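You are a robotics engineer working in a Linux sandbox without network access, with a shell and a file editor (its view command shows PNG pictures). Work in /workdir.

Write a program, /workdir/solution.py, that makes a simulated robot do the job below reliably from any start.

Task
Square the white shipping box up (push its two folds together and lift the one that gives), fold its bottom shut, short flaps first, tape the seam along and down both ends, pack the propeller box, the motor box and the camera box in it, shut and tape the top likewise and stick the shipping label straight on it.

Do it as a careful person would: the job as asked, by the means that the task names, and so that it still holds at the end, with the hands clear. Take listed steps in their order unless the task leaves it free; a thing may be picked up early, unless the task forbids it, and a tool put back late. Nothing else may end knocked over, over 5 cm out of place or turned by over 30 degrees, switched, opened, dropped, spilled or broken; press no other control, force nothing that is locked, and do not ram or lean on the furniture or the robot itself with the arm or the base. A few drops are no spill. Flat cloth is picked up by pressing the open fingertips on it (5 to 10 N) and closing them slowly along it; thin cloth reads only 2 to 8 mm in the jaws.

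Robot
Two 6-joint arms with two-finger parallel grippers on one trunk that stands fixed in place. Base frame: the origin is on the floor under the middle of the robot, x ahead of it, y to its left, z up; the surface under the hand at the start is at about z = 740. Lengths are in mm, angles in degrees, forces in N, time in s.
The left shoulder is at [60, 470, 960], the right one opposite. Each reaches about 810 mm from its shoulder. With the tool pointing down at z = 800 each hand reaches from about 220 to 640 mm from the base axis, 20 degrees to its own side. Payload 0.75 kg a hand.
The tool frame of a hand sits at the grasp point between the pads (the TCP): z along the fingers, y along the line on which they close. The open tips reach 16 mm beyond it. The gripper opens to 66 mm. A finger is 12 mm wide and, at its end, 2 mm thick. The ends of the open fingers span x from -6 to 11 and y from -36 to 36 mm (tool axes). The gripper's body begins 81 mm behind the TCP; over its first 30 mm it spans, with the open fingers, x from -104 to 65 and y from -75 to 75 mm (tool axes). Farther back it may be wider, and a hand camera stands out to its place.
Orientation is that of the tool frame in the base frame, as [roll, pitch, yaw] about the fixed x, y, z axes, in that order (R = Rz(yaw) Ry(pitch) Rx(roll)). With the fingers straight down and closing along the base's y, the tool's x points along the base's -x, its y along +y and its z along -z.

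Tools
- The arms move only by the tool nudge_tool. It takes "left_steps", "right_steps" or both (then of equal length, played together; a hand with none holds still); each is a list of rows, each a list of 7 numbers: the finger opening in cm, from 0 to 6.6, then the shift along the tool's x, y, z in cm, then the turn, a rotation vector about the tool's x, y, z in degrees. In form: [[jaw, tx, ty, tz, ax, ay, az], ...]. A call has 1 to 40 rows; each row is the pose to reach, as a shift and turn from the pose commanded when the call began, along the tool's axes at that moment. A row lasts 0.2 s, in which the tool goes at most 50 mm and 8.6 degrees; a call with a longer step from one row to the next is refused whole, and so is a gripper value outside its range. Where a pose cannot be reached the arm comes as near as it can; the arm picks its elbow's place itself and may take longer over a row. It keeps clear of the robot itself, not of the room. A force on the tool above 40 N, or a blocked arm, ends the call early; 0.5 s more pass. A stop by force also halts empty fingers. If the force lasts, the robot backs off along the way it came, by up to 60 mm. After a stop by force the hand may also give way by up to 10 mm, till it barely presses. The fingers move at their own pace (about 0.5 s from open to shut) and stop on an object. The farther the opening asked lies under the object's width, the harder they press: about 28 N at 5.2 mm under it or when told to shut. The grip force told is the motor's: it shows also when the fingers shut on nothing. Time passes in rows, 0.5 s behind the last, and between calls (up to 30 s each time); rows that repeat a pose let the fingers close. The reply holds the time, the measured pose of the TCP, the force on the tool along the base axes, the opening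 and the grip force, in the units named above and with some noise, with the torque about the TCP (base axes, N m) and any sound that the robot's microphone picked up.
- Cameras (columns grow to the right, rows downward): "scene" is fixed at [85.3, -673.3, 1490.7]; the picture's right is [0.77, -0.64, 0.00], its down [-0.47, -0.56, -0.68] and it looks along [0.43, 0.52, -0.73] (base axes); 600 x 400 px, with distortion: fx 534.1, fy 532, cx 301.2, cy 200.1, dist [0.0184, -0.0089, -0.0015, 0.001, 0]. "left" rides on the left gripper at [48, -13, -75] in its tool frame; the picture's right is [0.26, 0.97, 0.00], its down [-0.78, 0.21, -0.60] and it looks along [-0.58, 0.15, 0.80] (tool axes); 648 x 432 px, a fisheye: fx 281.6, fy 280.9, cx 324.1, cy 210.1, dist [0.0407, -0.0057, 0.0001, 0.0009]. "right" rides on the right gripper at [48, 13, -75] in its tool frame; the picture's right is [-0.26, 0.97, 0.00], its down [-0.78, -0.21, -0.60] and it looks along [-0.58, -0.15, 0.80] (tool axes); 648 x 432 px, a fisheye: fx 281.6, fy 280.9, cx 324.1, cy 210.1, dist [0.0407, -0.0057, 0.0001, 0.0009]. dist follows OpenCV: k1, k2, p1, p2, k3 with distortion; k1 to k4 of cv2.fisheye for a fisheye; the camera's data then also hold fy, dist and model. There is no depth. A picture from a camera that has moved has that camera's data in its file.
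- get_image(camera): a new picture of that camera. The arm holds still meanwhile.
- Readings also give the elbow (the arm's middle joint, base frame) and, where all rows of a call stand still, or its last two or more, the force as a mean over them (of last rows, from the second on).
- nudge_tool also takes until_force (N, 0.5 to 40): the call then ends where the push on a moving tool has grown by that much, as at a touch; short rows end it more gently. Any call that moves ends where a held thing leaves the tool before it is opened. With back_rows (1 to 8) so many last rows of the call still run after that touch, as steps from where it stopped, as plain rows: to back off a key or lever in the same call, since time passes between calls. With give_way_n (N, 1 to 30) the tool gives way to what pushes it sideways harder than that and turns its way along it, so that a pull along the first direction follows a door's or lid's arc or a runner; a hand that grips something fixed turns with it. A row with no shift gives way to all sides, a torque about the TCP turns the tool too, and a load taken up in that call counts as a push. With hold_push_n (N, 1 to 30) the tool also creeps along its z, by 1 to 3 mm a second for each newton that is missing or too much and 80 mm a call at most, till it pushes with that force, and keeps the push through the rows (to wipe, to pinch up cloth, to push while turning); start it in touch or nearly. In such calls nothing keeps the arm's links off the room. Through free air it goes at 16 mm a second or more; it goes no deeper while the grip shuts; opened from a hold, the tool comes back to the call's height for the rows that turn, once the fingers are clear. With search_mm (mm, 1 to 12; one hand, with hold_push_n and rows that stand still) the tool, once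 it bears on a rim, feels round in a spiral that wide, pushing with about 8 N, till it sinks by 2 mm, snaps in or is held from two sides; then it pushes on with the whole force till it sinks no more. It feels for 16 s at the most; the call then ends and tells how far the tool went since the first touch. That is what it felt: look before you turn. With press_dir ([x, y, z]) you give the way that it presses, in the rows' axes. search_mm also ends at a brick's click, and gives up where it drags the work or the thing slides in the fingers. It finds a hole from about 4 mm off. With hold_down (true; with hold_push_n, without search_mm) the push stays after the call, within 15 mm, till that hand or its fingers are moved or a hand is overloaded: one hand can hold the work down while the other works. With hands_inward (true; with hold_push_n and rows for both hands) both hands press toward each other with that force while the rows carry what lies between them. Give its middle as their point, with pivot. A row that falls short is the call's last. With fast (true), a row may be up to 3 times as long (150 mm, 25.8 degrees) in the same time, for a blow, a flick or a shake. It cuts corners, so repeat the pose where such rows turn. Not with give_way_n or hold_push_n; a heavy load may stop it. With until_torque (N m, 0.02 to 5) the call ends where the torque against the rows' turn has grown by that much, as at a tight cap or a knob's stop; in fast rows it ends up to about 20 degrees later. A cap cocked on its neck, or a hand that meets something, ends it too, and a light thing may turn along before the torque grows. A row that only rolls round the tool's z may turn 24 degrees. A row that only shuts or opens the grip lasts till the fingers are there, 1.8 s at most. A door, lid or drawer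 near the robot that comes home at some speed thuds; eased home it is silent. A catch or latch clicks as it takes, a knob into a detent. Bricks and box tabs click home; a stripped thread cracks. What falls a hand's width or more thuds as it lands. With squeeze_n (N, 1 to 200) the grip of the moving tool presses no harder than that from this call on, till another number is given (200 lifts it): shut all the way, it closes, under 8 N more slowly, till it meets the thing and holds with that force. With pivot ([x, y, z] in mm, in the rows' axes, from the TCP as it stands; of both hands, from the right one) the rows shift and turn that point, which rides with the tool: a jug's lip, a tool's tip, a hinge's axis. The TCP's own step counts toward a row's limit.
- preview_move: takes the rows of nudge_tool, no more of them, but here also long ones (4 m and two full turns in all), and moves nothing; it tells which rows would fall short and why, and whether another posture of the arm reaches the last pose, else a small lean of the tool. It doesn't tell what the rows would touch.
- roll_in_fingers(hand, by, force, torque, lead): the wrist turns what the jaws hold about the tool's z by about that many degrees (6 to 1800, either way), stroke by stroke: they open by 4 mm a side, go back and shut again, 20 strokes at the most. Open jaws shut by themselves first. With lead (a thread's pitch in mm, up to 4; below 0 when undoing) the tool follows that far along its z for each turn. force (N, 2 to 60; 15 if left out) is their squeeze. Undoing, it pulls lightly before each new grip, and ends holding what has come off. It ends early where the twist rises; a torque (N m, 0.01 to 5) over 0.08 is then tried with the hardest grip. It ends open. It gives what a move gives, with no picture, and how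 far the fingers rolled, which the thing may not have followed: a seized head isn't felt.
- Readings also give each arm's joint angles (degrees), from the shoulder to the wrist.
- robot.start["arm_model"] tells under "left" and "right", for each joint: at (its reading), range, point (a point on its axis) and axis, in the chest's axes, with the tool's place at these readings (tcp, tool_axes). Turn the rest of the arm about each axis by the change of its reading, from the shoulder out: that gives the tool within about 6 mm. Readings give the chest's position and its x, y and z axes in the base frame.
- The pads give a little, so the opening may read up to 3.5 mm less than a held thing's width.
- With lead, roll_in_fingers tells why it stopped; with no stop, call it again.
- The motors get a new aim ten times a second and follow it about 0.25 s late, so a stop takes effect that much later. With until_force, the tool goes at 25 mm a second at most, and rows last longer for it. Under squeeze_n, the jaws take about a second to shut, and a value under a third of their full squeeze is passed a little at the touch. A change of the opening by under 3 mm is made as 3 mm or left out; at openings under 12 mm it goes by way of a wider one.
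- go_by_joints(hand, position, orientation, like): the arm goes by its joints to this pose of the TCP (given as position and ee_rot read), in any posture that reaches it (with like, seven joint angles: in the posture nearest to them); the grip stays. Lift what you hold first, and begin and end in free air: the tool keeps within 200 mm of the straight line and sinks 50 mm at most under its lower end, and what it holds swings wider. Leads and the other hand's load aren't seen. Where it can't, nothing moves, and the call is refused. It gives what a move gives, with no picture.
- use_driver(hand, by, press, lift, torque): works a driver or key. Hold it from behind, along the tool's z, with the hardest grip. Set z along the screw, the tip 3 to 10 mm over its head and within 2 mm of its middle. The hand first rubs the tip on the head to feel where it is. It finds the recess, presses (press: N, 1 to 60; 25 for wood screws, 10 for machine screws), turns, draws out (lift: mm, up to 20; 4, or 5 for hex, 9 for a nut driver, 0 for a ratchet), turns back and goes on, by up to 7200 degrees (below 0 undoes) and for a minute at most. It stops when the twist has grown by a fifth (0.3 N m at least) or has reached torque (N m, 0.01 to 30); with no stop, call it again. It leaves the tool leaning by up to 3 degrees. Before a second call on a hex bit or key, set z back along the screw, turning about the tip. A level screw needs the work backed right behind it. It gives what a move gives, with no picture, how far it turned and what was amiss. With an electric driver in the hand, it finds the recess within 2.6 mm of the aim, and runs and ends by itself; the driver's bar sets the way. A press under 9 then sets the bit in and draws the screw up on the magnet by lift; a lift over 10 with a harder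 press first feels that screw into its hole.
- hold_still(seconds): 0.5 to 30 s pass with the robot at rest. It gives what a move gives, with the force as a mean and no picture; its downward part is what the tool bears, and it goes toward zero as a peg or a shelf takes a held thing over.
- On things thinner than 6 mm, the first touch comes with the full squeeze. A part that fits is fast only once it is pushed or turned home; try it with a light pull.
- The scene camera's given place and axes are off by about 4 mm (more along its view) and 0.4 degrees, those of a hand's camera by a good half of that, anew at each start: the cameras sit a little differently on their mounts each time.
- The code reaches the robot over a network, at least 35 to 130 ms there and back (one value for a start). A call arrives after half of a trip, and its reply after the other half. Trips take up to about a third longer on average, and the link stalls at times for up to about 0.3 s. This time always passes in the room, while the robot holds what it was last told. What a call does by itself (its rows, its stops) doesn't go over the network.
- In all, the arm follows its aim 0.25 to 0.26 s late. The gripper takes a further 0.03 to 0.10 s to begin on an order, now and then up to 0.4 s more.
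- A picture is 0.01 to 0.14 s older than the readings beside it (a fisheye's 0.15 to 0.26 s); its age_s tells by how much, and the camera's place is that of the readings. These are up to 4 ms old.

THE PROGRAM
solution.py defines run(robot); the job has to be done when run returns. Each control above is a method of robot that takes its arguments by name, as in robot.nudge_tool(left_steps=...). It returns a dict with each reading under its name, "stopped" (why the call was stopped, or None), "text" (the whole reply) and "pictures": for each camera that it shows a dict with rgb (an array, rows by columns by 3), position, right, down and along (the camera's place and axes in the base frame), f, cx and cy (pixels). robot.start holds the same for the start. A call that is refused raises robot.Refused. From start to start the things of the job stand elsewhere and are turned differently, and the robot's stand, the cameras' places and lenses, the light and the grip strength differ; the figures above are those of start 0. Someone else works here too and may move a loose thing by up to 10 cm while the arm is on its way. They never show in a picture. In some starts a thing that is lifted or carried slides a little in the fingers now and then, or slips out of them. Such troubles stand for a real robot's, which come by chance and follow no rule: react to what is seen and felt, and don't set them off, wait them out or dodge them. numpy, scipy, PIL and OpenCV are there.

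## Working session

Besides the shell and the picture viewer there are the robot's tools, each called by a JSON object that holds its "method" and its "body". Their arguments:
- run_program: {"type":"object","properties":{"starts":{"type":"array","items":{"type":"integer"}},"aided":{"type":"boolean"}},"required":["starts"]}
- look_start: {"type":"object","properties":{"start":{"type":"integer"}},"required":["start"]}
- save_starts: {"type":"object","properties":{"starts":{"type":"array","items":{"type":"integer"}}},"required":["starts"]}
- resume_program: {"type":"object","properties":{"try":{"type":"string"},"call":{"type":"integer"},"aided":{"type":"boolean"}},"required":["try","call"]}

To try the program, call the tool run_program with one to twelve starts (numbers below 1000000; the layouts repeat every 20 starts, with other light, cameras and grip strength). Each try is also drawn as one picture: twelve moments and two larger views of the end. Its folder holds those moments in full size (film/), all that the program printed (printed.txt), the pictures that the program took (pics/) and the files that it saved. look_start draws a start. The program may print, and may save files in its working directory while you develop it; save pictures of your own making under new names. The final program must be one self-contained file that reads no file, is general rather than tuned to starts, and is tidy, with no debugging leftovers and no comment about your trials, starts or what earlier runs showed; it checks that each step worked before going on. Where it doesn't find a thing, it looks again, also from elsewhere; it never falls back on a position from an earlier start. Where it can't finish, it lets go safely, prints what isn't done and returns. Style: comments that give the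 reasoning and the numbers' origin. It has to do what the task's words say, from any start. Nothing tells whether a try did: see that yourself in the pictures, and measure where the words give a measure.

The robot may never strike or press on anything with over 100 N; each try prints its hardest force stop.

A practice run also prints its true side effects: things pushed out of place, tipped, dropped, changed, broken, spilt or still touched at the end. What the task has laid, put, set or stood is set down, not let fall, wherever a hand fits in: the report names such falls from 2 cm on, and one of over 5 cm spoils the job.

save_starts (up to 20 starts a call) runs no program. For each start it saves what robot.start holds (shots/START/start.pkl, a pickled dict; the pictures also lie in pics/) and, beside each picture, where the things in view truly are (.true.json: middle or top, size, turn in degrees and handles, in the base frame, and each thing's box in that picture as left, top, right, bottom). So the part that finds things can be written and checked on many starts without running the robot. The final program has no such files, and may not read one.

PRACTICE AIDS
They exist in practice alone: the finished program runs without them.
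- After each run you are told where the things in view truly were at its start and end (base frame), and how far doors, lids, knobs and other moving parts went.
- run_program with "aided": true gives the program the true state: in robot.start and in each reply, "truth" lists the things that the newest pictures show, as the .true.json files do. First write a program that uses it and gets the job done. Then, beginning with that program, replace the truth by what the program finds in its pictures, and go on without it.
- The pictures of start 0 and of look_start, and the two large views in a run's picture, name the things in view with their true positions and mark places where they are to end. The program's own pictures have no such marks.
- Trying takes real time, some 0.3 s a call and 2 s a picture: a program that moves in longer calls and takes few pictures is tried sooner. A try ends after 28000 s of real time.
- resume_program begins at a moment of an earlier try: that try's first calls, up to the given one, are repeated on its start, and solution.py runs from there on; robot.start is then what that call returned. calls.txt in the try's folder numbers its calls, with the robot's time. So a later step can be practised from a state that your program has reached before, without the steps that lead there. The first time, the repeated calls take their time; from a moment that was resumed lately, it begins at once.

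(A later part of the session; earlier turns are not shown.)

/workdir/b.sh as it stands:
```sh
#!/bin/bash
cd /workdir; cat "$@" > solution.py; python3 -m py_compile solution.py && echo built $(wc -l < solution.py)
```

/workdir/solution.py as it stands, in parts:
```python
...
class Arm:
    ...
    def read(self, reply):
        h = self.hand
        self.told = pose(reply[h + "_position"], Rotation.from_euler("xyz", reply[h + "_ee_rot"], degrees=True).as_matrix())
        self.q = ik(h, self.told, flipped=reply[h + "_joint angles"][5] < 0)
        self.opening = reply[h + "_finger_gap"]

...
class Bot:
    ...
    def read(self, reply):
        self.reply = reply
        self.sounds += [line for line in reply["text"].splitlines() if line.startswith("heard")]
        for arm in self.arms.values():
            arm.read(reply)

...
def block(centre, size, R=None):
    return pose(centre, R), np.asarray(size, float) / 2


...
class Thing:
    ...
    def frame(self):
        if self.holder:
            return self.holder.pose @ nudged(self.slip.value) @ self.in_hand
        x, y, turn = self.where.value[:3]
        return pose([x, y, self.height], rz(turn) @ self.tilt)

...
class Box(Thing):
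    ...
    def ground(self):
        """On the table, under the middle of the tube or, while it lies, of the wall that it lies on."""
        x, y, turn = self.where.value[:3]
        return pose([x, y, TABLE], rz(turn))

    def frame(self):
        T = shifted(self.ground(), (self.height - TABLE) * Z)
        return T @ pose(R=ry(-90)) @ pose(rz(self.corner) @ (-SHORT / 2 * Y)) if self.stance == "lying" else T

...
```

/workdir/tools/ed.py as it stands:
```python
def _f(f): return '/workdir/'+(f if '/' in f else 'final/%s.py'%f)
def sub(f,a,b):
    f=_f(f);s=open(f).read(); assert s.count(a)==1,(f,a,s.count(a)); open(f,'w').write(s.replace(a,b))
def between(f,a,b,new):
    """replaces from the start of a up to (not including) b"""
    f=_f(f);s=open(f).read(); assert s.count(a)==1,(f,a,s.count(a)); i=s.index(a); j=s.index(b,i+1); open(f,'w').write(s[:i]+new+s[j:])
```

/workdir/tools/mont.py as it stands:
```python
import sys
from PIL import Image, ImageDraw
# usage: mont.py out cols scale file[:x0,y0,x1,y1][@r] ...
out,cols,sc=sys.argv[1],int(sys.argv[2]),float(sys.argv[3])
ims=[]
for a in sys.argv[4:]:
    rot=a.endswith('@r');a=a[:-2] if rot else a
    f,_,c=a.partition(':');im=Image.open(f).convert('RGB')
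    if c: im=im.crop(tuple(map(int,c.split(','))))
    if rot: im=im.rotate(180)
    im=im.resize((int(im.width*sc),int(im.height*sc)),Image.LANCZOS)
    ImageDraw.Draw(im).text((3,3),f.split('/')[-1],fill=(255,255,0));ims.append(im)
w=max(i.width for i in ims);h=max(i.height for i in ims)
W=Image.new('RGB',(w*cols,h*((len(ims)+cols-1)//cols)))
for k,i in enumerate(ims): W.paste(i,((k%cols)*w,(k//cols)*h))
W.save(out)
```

View /workdir/v/m.png

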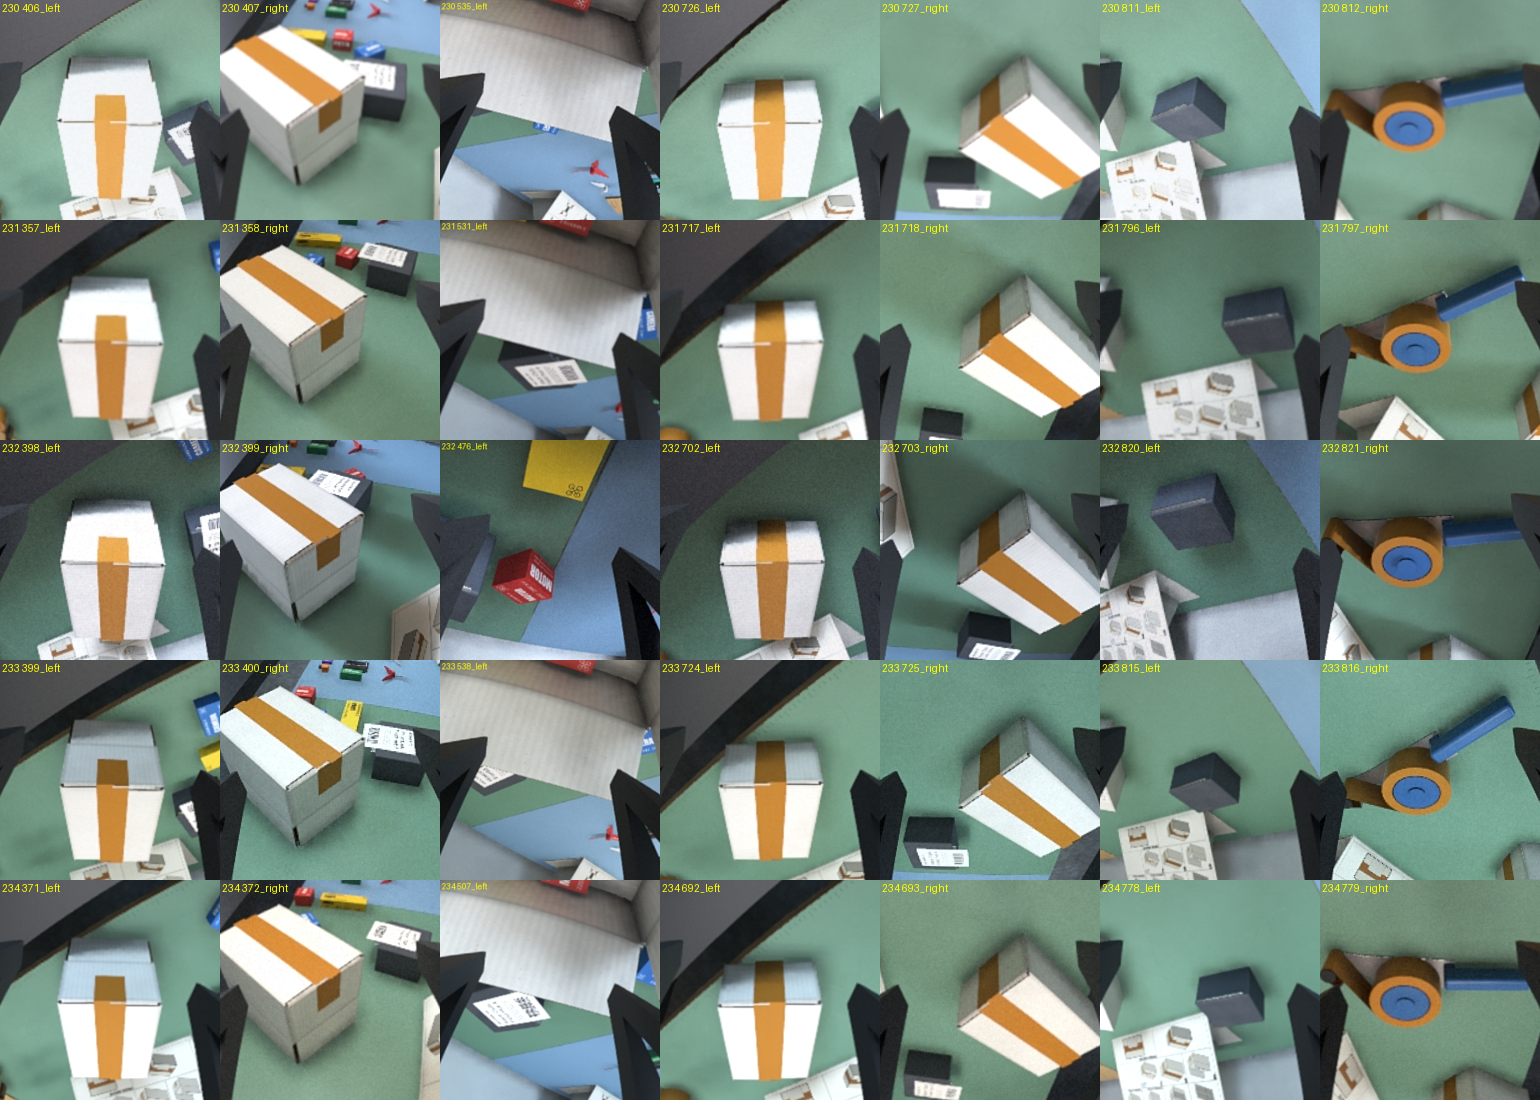

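View /workdir/v/n.png

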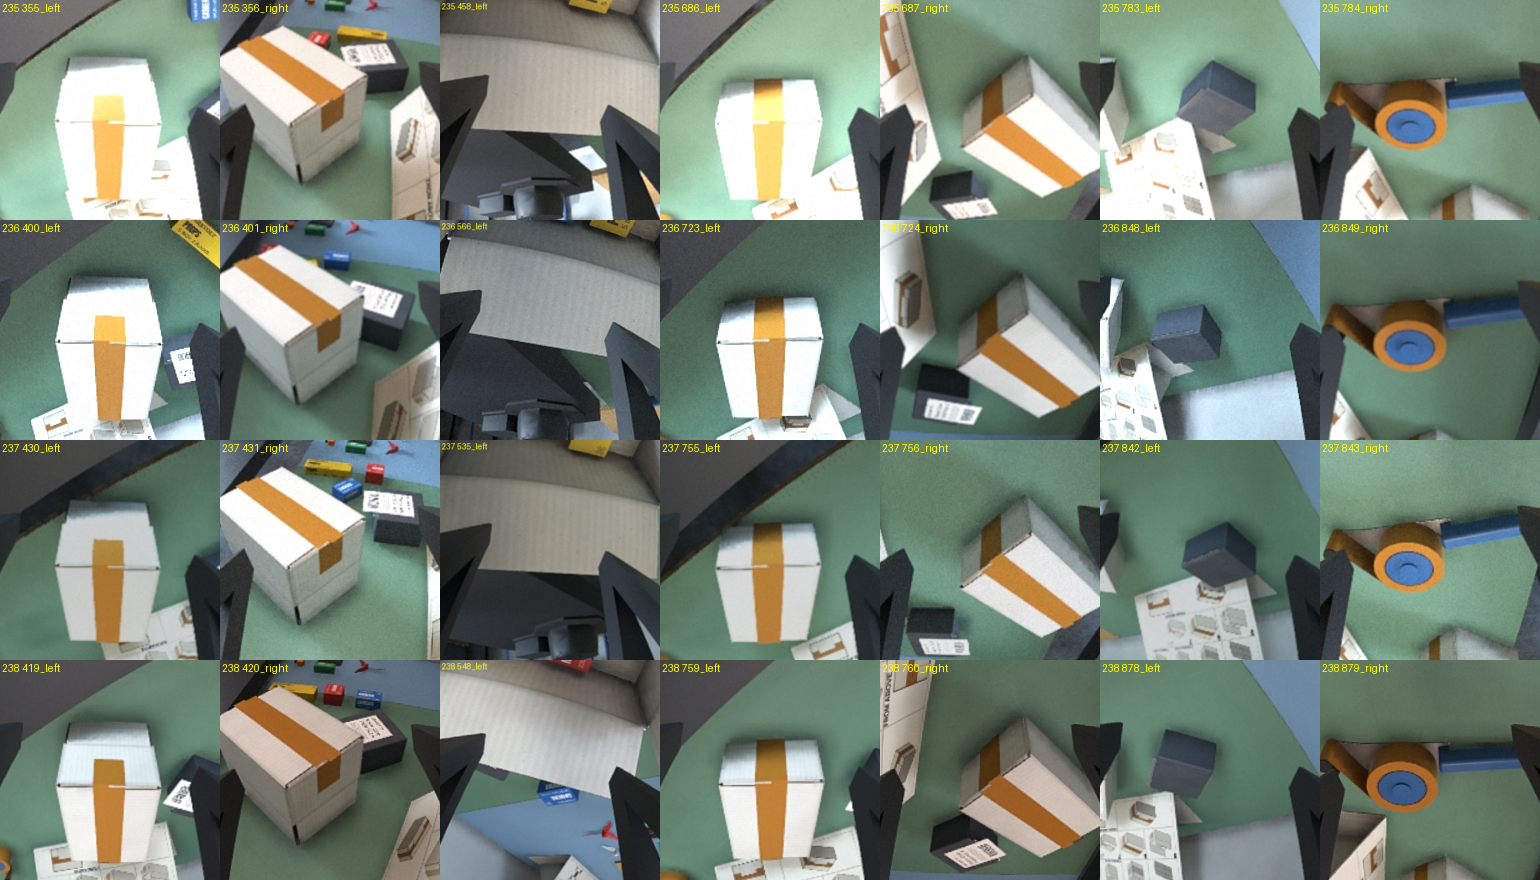

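View /workdir/v/o.png

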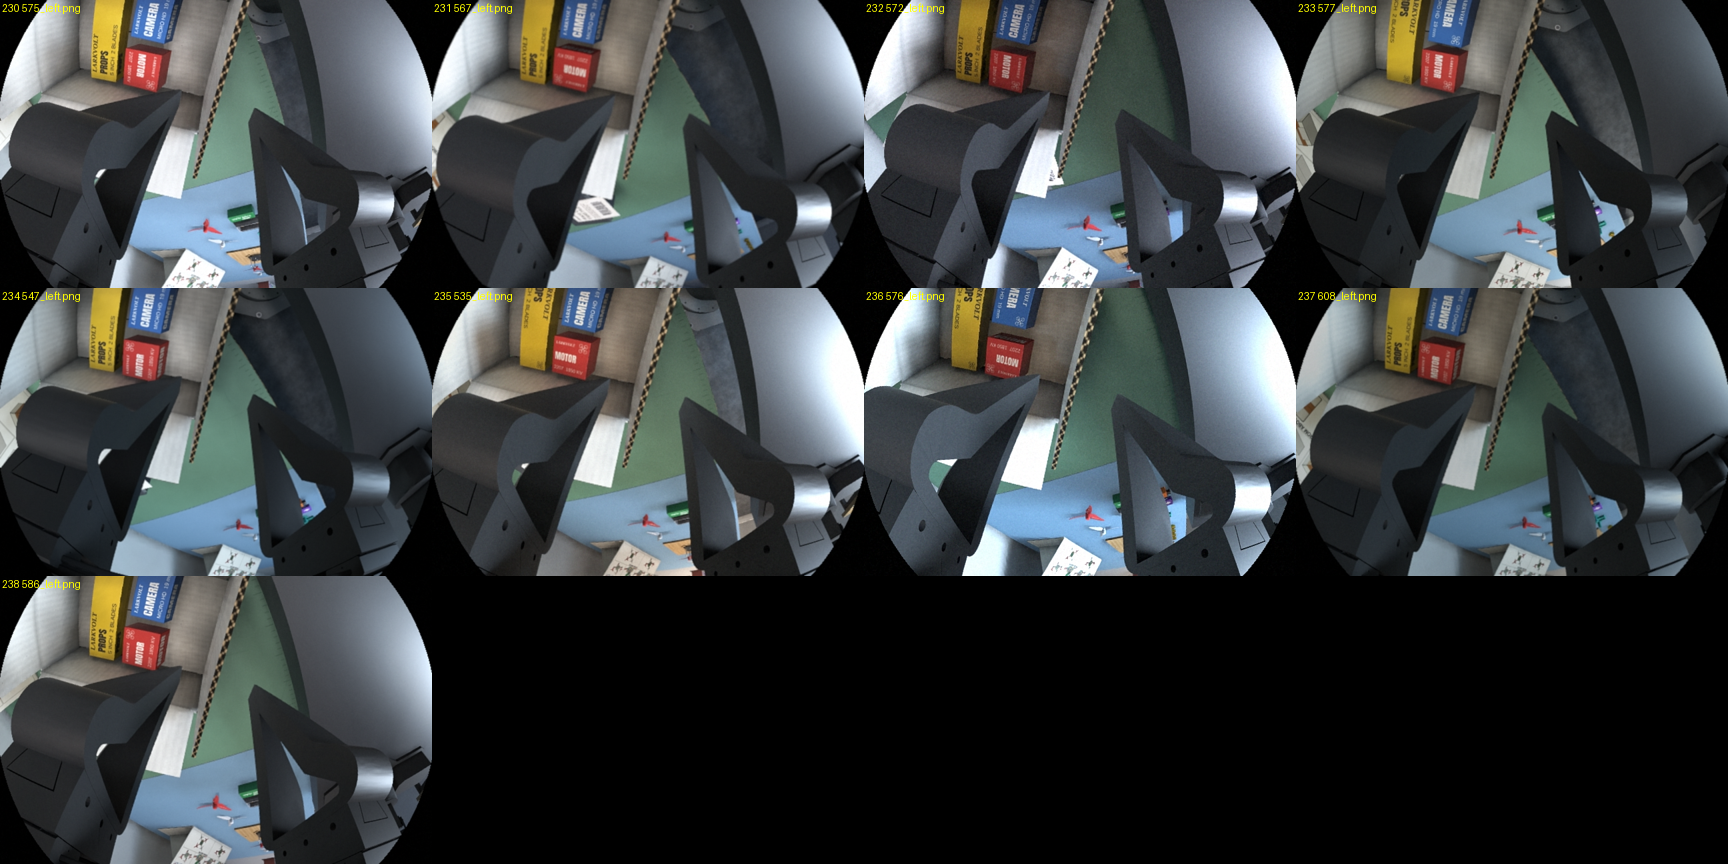

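```bash
cd /workdir; sed -n 10,85p final/5things.py; sed -n 296,320p final/5things.py; sed -n 112,160p final/7look.py; grep -n "blocks()" final/*.py
```

```text
class Thing:
    """A rigid thing, on the table (`where` holds x, y and its turn) or in a hand (`slip` is how it has slid there).

    `shapes` are its coloured solids, `own_blocks` the room that it takes, `levels` the heights and colours by which it is
    sought, within `region` and `turns`. After a fall it may rest in any of its `stances`. In a hand it is sought at
    each of its `slides` along its x. It is `lost` until a look has confirmed its place, `astray` if one has failed to.
    """

    mass, middle, tip, width, shaded, sunk = 0.05, np.zeros(3), np.zeros(3), 0.0, False, 0.0
    stance, stances, tilt, slides, astray = None, [], np.eye(3), (0,), False

    def __init__(self, name):
        self.name, self.holder, self.in_hand, self.met, self.packed, self.lost = name, None, None, 0.0, False, False
        # Jaws fix a thing along their own y; it slides across that and turns about it.
        self.where, self.slip = Unknown([60, 60, 30]), Unknown([6, 1.5, 6, 2, 8, 2])

    @property
    def unknowns(self):
        return [self.slip if self.holder else self.where]

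    def frame(self):
        if self.holder:
            return self.holder.pose @ nudged(self.slip.value) @ self.in_hand
        x, y, turn = self.where.value[:3]
        return pose([x, y, self.height], rz(turn) @ self.tilt)

    def frames(self):
        return [self.frame()] * len(self.shapes)

    def solids(self):
        return [(apply(T, corners), colour) for T, (corners, colour) in zip(self.frames(), self.shapes)]

    def blocks(self):
        return [(self.frame() @ T, half) for T, half in self.own_blocks]

    def own_balls(self):
        return fill(self.own_blocks)

    def ascent(self, grasp):
        """The poses through which it is lifted, relative to where it lies."""
        return [pose(height * Z) for height in (8, 40, 75)]

    def rest(self, stance):
        self.stance = stance

    def at(self, *where, stance=None):
        """A copy that stands elsewhere, for planning."""
        twin = copy.copy(self)
        twin.holder, twin.where = None, Unknown(self.where.spread, [*where, *self.where.value[len(where):]])
        if stance:
            twin.rest(stance)
        return twin

    def guesses(self):
        twins = (self.at(stance=stance) for stance in self.stances)
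        return [self.at()] + [twin for twin in twins if max(gap(twin.frame(), self.frame())) > 1]

    def leanings(self):
        """Copies that stand for the ways in which it may lean on something after a fall."""
        return []

    def neighbours(self):
        """Copies at the places around it from which it is fitted, besides those where its cross-sections show."""
        return []

    def become(self, twin):
        self.rest(twin.stance)
        self.where.expect(twin.where.value)
        self.met = twin.met

    def taken_by(self, arm, in_hand):
        self.holder, self.in_hand, arm.held = arm, in_hand, self
        self.slip.expect(0)

        middle, across = self.frame(), rz(self.corner) @ -Y
        walls = [pose(LONG / 2 * Y, rz(self.corner)), pose(-LONG / 2 * Y, rz(self.corner + 180)),
                 pose(SHORT / 2 * across), pose(-SHORT / 2 * across, rz(180))]
        below = rx(180) @ ry(-90 * (self.stance == "on bottom"))
        return [middle @ wall @ part for wall, hinge, angle in zip(walls, HINGES, self.flaps.value) for part in (
            np.eye(4), pose([CARD / 2, 0, hinge], ry(-angle)), pose([CARD / 2, 0, -hinge], below))]

    def neighbours(self):
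        """Standing, it looks almost square from above, so its cross-sections mislead. A fit finds it from 35 mm off."""
        return [self.at(*self.where.value[:2] + shift) for shift in itertools.product(range(-100, 101, 50), repeat=2)]

    def blocks(self):
        if self.astray:
            # It may stand 10 cm off in any direction, and on end.
            return [block(self.ground()[:3, 3] + 120 * Z, [480, 480, 240])]
        return [(T @ pose(corners.mean(axis=0)), np.ptp(corners, axis=0) / 2) for T, (corners, _) in zip(self.frames(), self.shapes)]

    def balls(self):
        return np.vstack([moved(T, balls) for T, balls in zip(self.frames(), PANEL_BALLS)])

    def inner_points(self):
        """Points on the walls, well inside their edges."""
        spots = np.array([(CARD / 2, y, z) for y in np.linspace(-1, 1, 9) for z in np.linspace(-42, 42, 5)])
        return np.vstack([apply(T, spots * [1, length / 2 - 6, 1]) for T, length in zip(self.frames()[::3], (SHORT, SHORT, LONG, LONG))])


    def views(self, targets, azimuths=(-60, 105)):
        """Pictures from all cameras; each hand looks at its target."""
        self.jaws(**{h: OPEN for h, arm in self.arms.items() if not arm.held})
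        self.travel(**{h: self.viewpoint(h, *aim) for h, *aim in zip(HANDS, targets, azimuths)})
        return [self.shoot(camera) for camera in self.seats]

    def look(self, thing, *guesses):
        """Looks at a thing from both sides and takes the state that fits best. Gives the pictures.

        The guesses are copies of the thing, the likeliest first. Unless one fits well, they are sought all over the mat, at
        last from many more places.
        """
        guesses, others, found = guesses or thing.guesses(), self.others(thing), []
        thing.become(guesses[0])
        thing.lost = True
        shots = self.views([thing.frame()[:3, 3]] * 2)
        # A thing that may have fallen over has many ways to fit by half, and none that fits as well as it did.
        for effort, enough in enumerate((SURE, SURE, 0.3) if thing.stances else (SURE, SEEN, SEEN)):
            if effort == 2:
                thing.astray = True
                shots, guesses = shots + self.tour(), [*guesses, *thing.leanings()]
            # A ware may be hidden in most pictures; where it is not, it has to show its colour.
            clear = [shot.behind(others, thing.colour) for shot in shots] if thing in self.wares else shots
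            for guess in guesses:
                for twin in [*seek(clear, guess), *guess.neighbours()] if effort else [guess.at()]:
                    fit(shots, [twin], others, reaches=WIDE)
                    shows = thing not in self.wares or share(shots, apply(twin.frame(), cuboid(twin.size / 2)), twin.colour) > 0.4
                    found += [(twin, 10 * (guess is guesses[0]))] * int(shows and twin.met > min(enough, SEEN))
            if any(twin.met > enough for twin, _ in found):
                best, _ = max(found, key=lambda pair: self.evidence(shots, pair[0], others) + pair[1])
                thing.become(best)
                thing.lost = thing.astray = False
                return shots
        raise GiveUp(f"cannot find the {thing.name}")

    def evidence(self, shots, guess, others):
        """Sight lines through the guess count against it where they show the mat, and for it where only it could hide the mat."""
        count = 200 * guess.met
        for shot in shots:
            eye, kind, through = shot.frames()[0][:3, 3], shot.kind[2::4, 2::4].ravel(), shot.covered_by([guess])
            hiding = shot.sight[through & ~shot.covered_by(others) & (kind != MAT) & (kind != UNSEEN) & (shot.sight[:, 2] < 0)]
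            count += sum(self.inside_mat([eye + line * (TABLE - eye[2]) / line[2]]) > 0 for line in hiding) - np.sum(through & (kind == MAT))
        return count

    def arrive(self, thing, **poses):
        self.travel(**poses)
        return self.check(thing, [*poses] + ["scene"] * (thing is self.box))

final/3plan.py:168:        return Space(self.fixed + [b for thing in [*things, *also] for b in thing.blocks()])
final/4see.py:110:        cones = [outline(apply(T, cuboid(2 * half)), eye)[1] for thing in things for T, half in thing.blocks()]
final/8plan.py:150:        if packable and Space(ware.blocks()).gap(swept) > FAIR:
```

```bash
cd /workdir; python3 tools/mont.py v/p.png 4 0.7 runs/189_start*/film/11_*
```

```text
(no output)
```

```bash
cd /workdir; sed -n 160,170p final/3plan.py; grep -n "GiveUp" final/*.py | grep -i "except"; tail -45 final/9job.py; sed -n 95,112p final/7look.py
```

```text
    def __init__(self, robot):
        super().__init__(robot)
        self.things, self.fixed = [], []
        self.chance = np.random.default_rng(0)

    def space(self, without=(), also=()):
        things = [thing for thing in self.things if thing not in without and not thing.holder]
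        return Space(self.fixed + [b for thing in [*things, *also] for b in thing.blocks()])

    def pose(self, hand):
final/1geo.py:32:class GiveUp(Exception):
final/9job.py:319:        except (GiveUp, Hindered) as why:
    def attempt(self, name, act):
        self.handling = self.box
        for action in (act, self.recover, self.recover):
            try:
                return action()
            except Hindered as why:
                print(f"While trying to {name}: {why}.")
                # The rehearsals' balls and blocks are larger than the parts, so a little less room may still do.
                self.scant -= 4 * isinstance(why, NoRoom)
                if isinstance(why, Moved):
                    self.outcomes, self.fold_tried = [], False
        raise GiveUp(f"could not {name}")

    def work(self):
        """Always takes the first step that is not done, so that one that has come undone is done again."""
        tries = collections.Counter()
        while True:
            name, act = next(((name, act) for name, done, act in self.steps() if not done), (None, None))
            if not name:
                return
            if not tries[name]:
                self.scant, self.doubted = SCANT, []
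            tries[name] += 1
            if tries[name] > TRIES:
                raise GiveUp(f"could not {name}")
            self.attempt(name, act)

    def run(self):
        try:
            self.take_over()
            self.survey()
            self.gun_home = self.gun.at()
            self.work()
            print("The box is packed, taped and labelled.")
        except (GiveUp, Hindered) as why:
            undone = [name for name, done, _ in self.steps() if not done] if self.gun_home else ["everything"]
            print(f"Giving up: {why}. Not done: {'; '.join(undone)}.")
            with contextlib.suppress(Hindered):
                self.let_go()
        with contextlib.suppress(Hindered):
            self.travel(**REST)


def run(robot):
    Job(robot).run()
        self.fixed = [block([500, y, TABLE], [1000, 1000, 80]) for y in (self.mat[:, 0, 1].min() - 570, self.mat[:, 0, 1].max() + 570)]

    def inside_mat(self, points):
        """How far inside the mat's edge the outermost point is. The mat ends where the table does."""
        return min(cv2.pointPolygonTest(self.mat, (float(p[0]), float(p[1])), True) for p in points)

    def viewpoint(self, hand, target, azimuth):
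        """A free pose from which the hand's camera looks past the fingers at the target, about toward `azimuth`."""
        space, plain = self.space(), (0, -20, 20, -45, 45)
        stands = [(elevation, *rest) for elevation, swings in ((48, plain), (60, plain), (40, (-60, 60)), (75, plain))
                  for rest in itertools.product((430, 370, 310), swings, (1, -1))]
        for elevation, distance, swing, up in stands:
            sight = lean(azimuth + swing, 90 - elevation)
            T = pose(target - distance * sight, axes_zx(sight, np.cross(up * Z, sight)) @ rx(-7)) @ inv(self.mounts[hand])
            if self.rehearse(space, 25, lambda bot: bot.travel(**{hand: T})).room > 25:
                return T
        return REST[hand]
```

View /workdir/v/p.png

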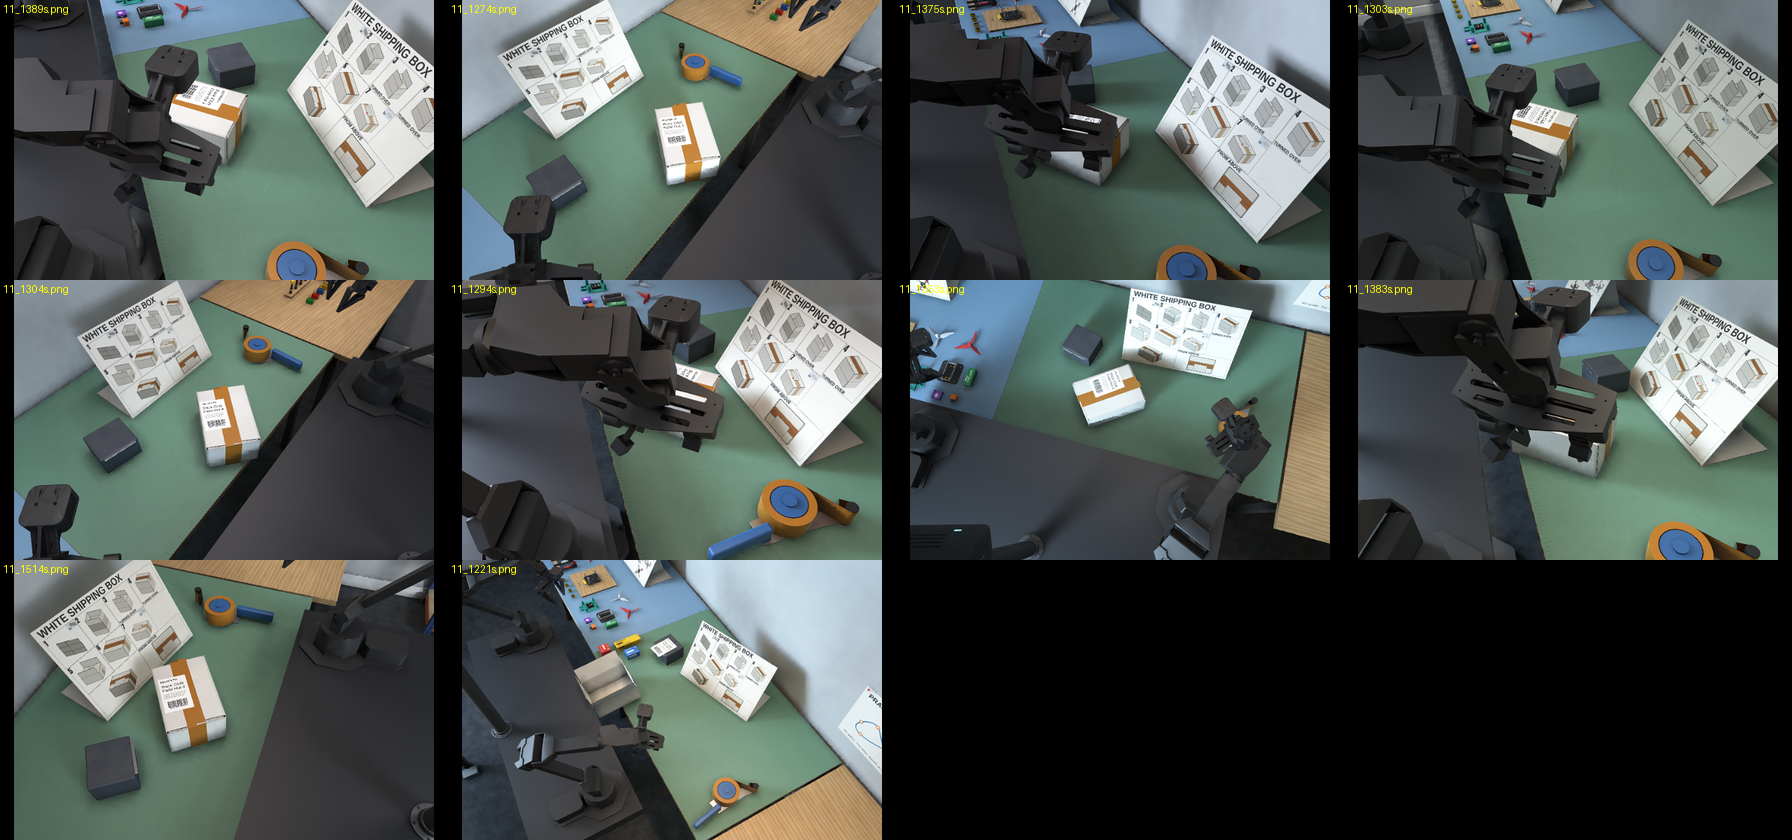

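```bash
cd /workdir; cat > /tmp/fix.py <<'EOF'
exec(open('/workdir/tools/ed.py').read())
sub('5things','''    def blocks(self):
        if self.astray:
            # It may stand 10 cm off in any direction, and on end.
            return [block(self.ground()[:3, 3] + 120 * Z, [480, 480, 240])]
        return''','''    def keep_out(self):
        """Astray, it may stand 10 cm off in any direction, and on end."""
        return [block(self.ground()[:3, 3] + 120 * Z, [480, 480, 240])] if self.astray else self.blocks()

    def blocks(self):
        return''')
sub('5things','''        return [(self.frame() @ T, half) for T, half in self.own_blocks]
''','''        return [(self.frame() @ T, half) for T, half in self.own_blocks]

    def keep_out(self):
        """The blocks that the arms stay clear of."""
        return self.blocks()
''')
sub('3plan','for b in thing.blocks()])','for b in thing.keep_out()])')
EOF
python3 /tmp/fix.py; grep -n "^class \|def blocks\|def keep_out" final/*.py; grep -n "also=" final/*.py | head -20; timeout 100 python3 /tmp/e.py; ./b.sh final/*.py; python3 -m pyflakes solution.py; diff solution_188.py solution.py
```

```text
final/1geo.py:20:class Hindered(Exception):
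final/1geo.py:24:class NoRoom(Hindered):
final/1geo.py:28:class Moved(Hindered):
final/1geo.py:32:class GiveUp(Exception):
final/1geo.py:36:class Unknown:
final/2bot.py:19:class Arm:
final/2bot.py:81:class Bot:
final/3plan.py:25:class Space:
final/3plan.py:73:class Cramped(Exception):
final/3plan.py:77:class Rehearsal:
final/3plan.py:158:class Mover(Bot):
final/4see.py:66:class Shot:
final/5things.py:11:class Thing:
final/5things.py:43:    def blocks(self):
final/5things.py:46:    def keep_out(self):
final/5things.py:97:class Ware(Thing):
final/5things.py:130:class Gun(Thing):
final/5things.py:214:class Label(Thing):
final/5things.py:222:class Feeder(Thing):
final/5things.py:228:class Leaflet(Thing):
final/5things.py:242:class Box(Thing):
final/5things.py:311:    def keep_out(self):
final/5things.py:315:    def blocks(self):
final/6acts.py:398:class Clasp:
final/7look.py:24:class Looker(Mover):
final/8plan.py:28:class Planner(Looker):
final/9job.py:11:class Job(Planner):
final/3plan.py:166:    def space(self, without=(), also=()):
final/4see.py:228:def fit(shots, things, others=(), also=(), reaches=NEAR):
[613, 614, 615] found on bottom [412.9  36.   47.8  92.6] [  0.4   0.2 -30.7 -28.8] 0.70 False 0.3s
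[648, 649, 650] found on bottom [ 348.  -120.9   56.7   93.1] [  0.9   0.3 -27.9 -30.2] 0.79 False 4.9s
[648, 649, 650] found on bottom [ 348.  -120.8   56.8   93.2] [  0.9   0.3 -28.  -30.5] 0.81 False 23.3s
[705, 706, 707] would tour True
[380, 30, 45] postures 7 0.3s
[360, -45, 48] postures 7 0.3s
[420, -150, 10] postures 10 1.3s
built 2649
570c570
<         return Space(self.fixed + [b for thing in [*things, *also] for b in thing.blocks()])
---
>         return Space(self.fixed + [b for thing in [*things, *also] for b in thing.keep_out()])
1030c1030
<     each of its `slides` along its x.
---
>     each of its `slides` along its x. It is `lost` until a look has confirmed its place, `astray` if one has failed to.
1034c1034
<     stance, stances, tilt, slides = None, [], np.eye(3), (0,)
---
>     stance, stances, tilt, slides, astray = None, [], np.eye(3), (0,), False
1059a1060,1063
>     def keep_out(self):
>         """The blocks that the arms stay clear of."""
>         return self.blocks()
> 
1086a1091,1094
>     def neighbours(self):
>         """Copies at the places around it from which it is fitted, besides those where its cross-sections show."""
>         return []
> 
1312a1321,1328
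>     def neighbours(self):
>         """Standing, it looks almost square from above, so its cross-sections mislead. A fit finds it from 35 mm off."""
>         return [self.at(*self.where.value[:2] + shift) for shift in itertools.product(range(-100, 101, 50), repeat=2)]
> 
>     def keep_out(self):
>         """Astray, it may stand 10 cm off in any direction, and on end."""
>         return [block(self.ground()[:3, 3] + 120 * Z, [480, 480, 240])] if self.astray else self.blocks()
> 
2060a2077
>                 thing.astray = True
2065c2082
<                 for twin in seek(clear, guess) if effort else [guess.at()]:
---
>                 for twin in [*seek(clear, guess), *guess.neighbours()] if effort else [guess.at()]:
2072c2089
<                 thing.lost = False
---
>                 thing.lost = thing.astray = False
python3.13: No module named pyflakes
```

```bash
cd /workdir; grep -n "self.space(" final/*.py | grep "\], *\[" | cut -c1-200; python3 -c "import ast;ast.parse(open('solution.py').read())"; grep -n "open(\|pickle\|imwrite" solution.py; cp solution.py solution_191.py
```

```text
final/8plan.py:141:        now, then = self.space([ware]), self.space([ware, self.box], [box])
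```

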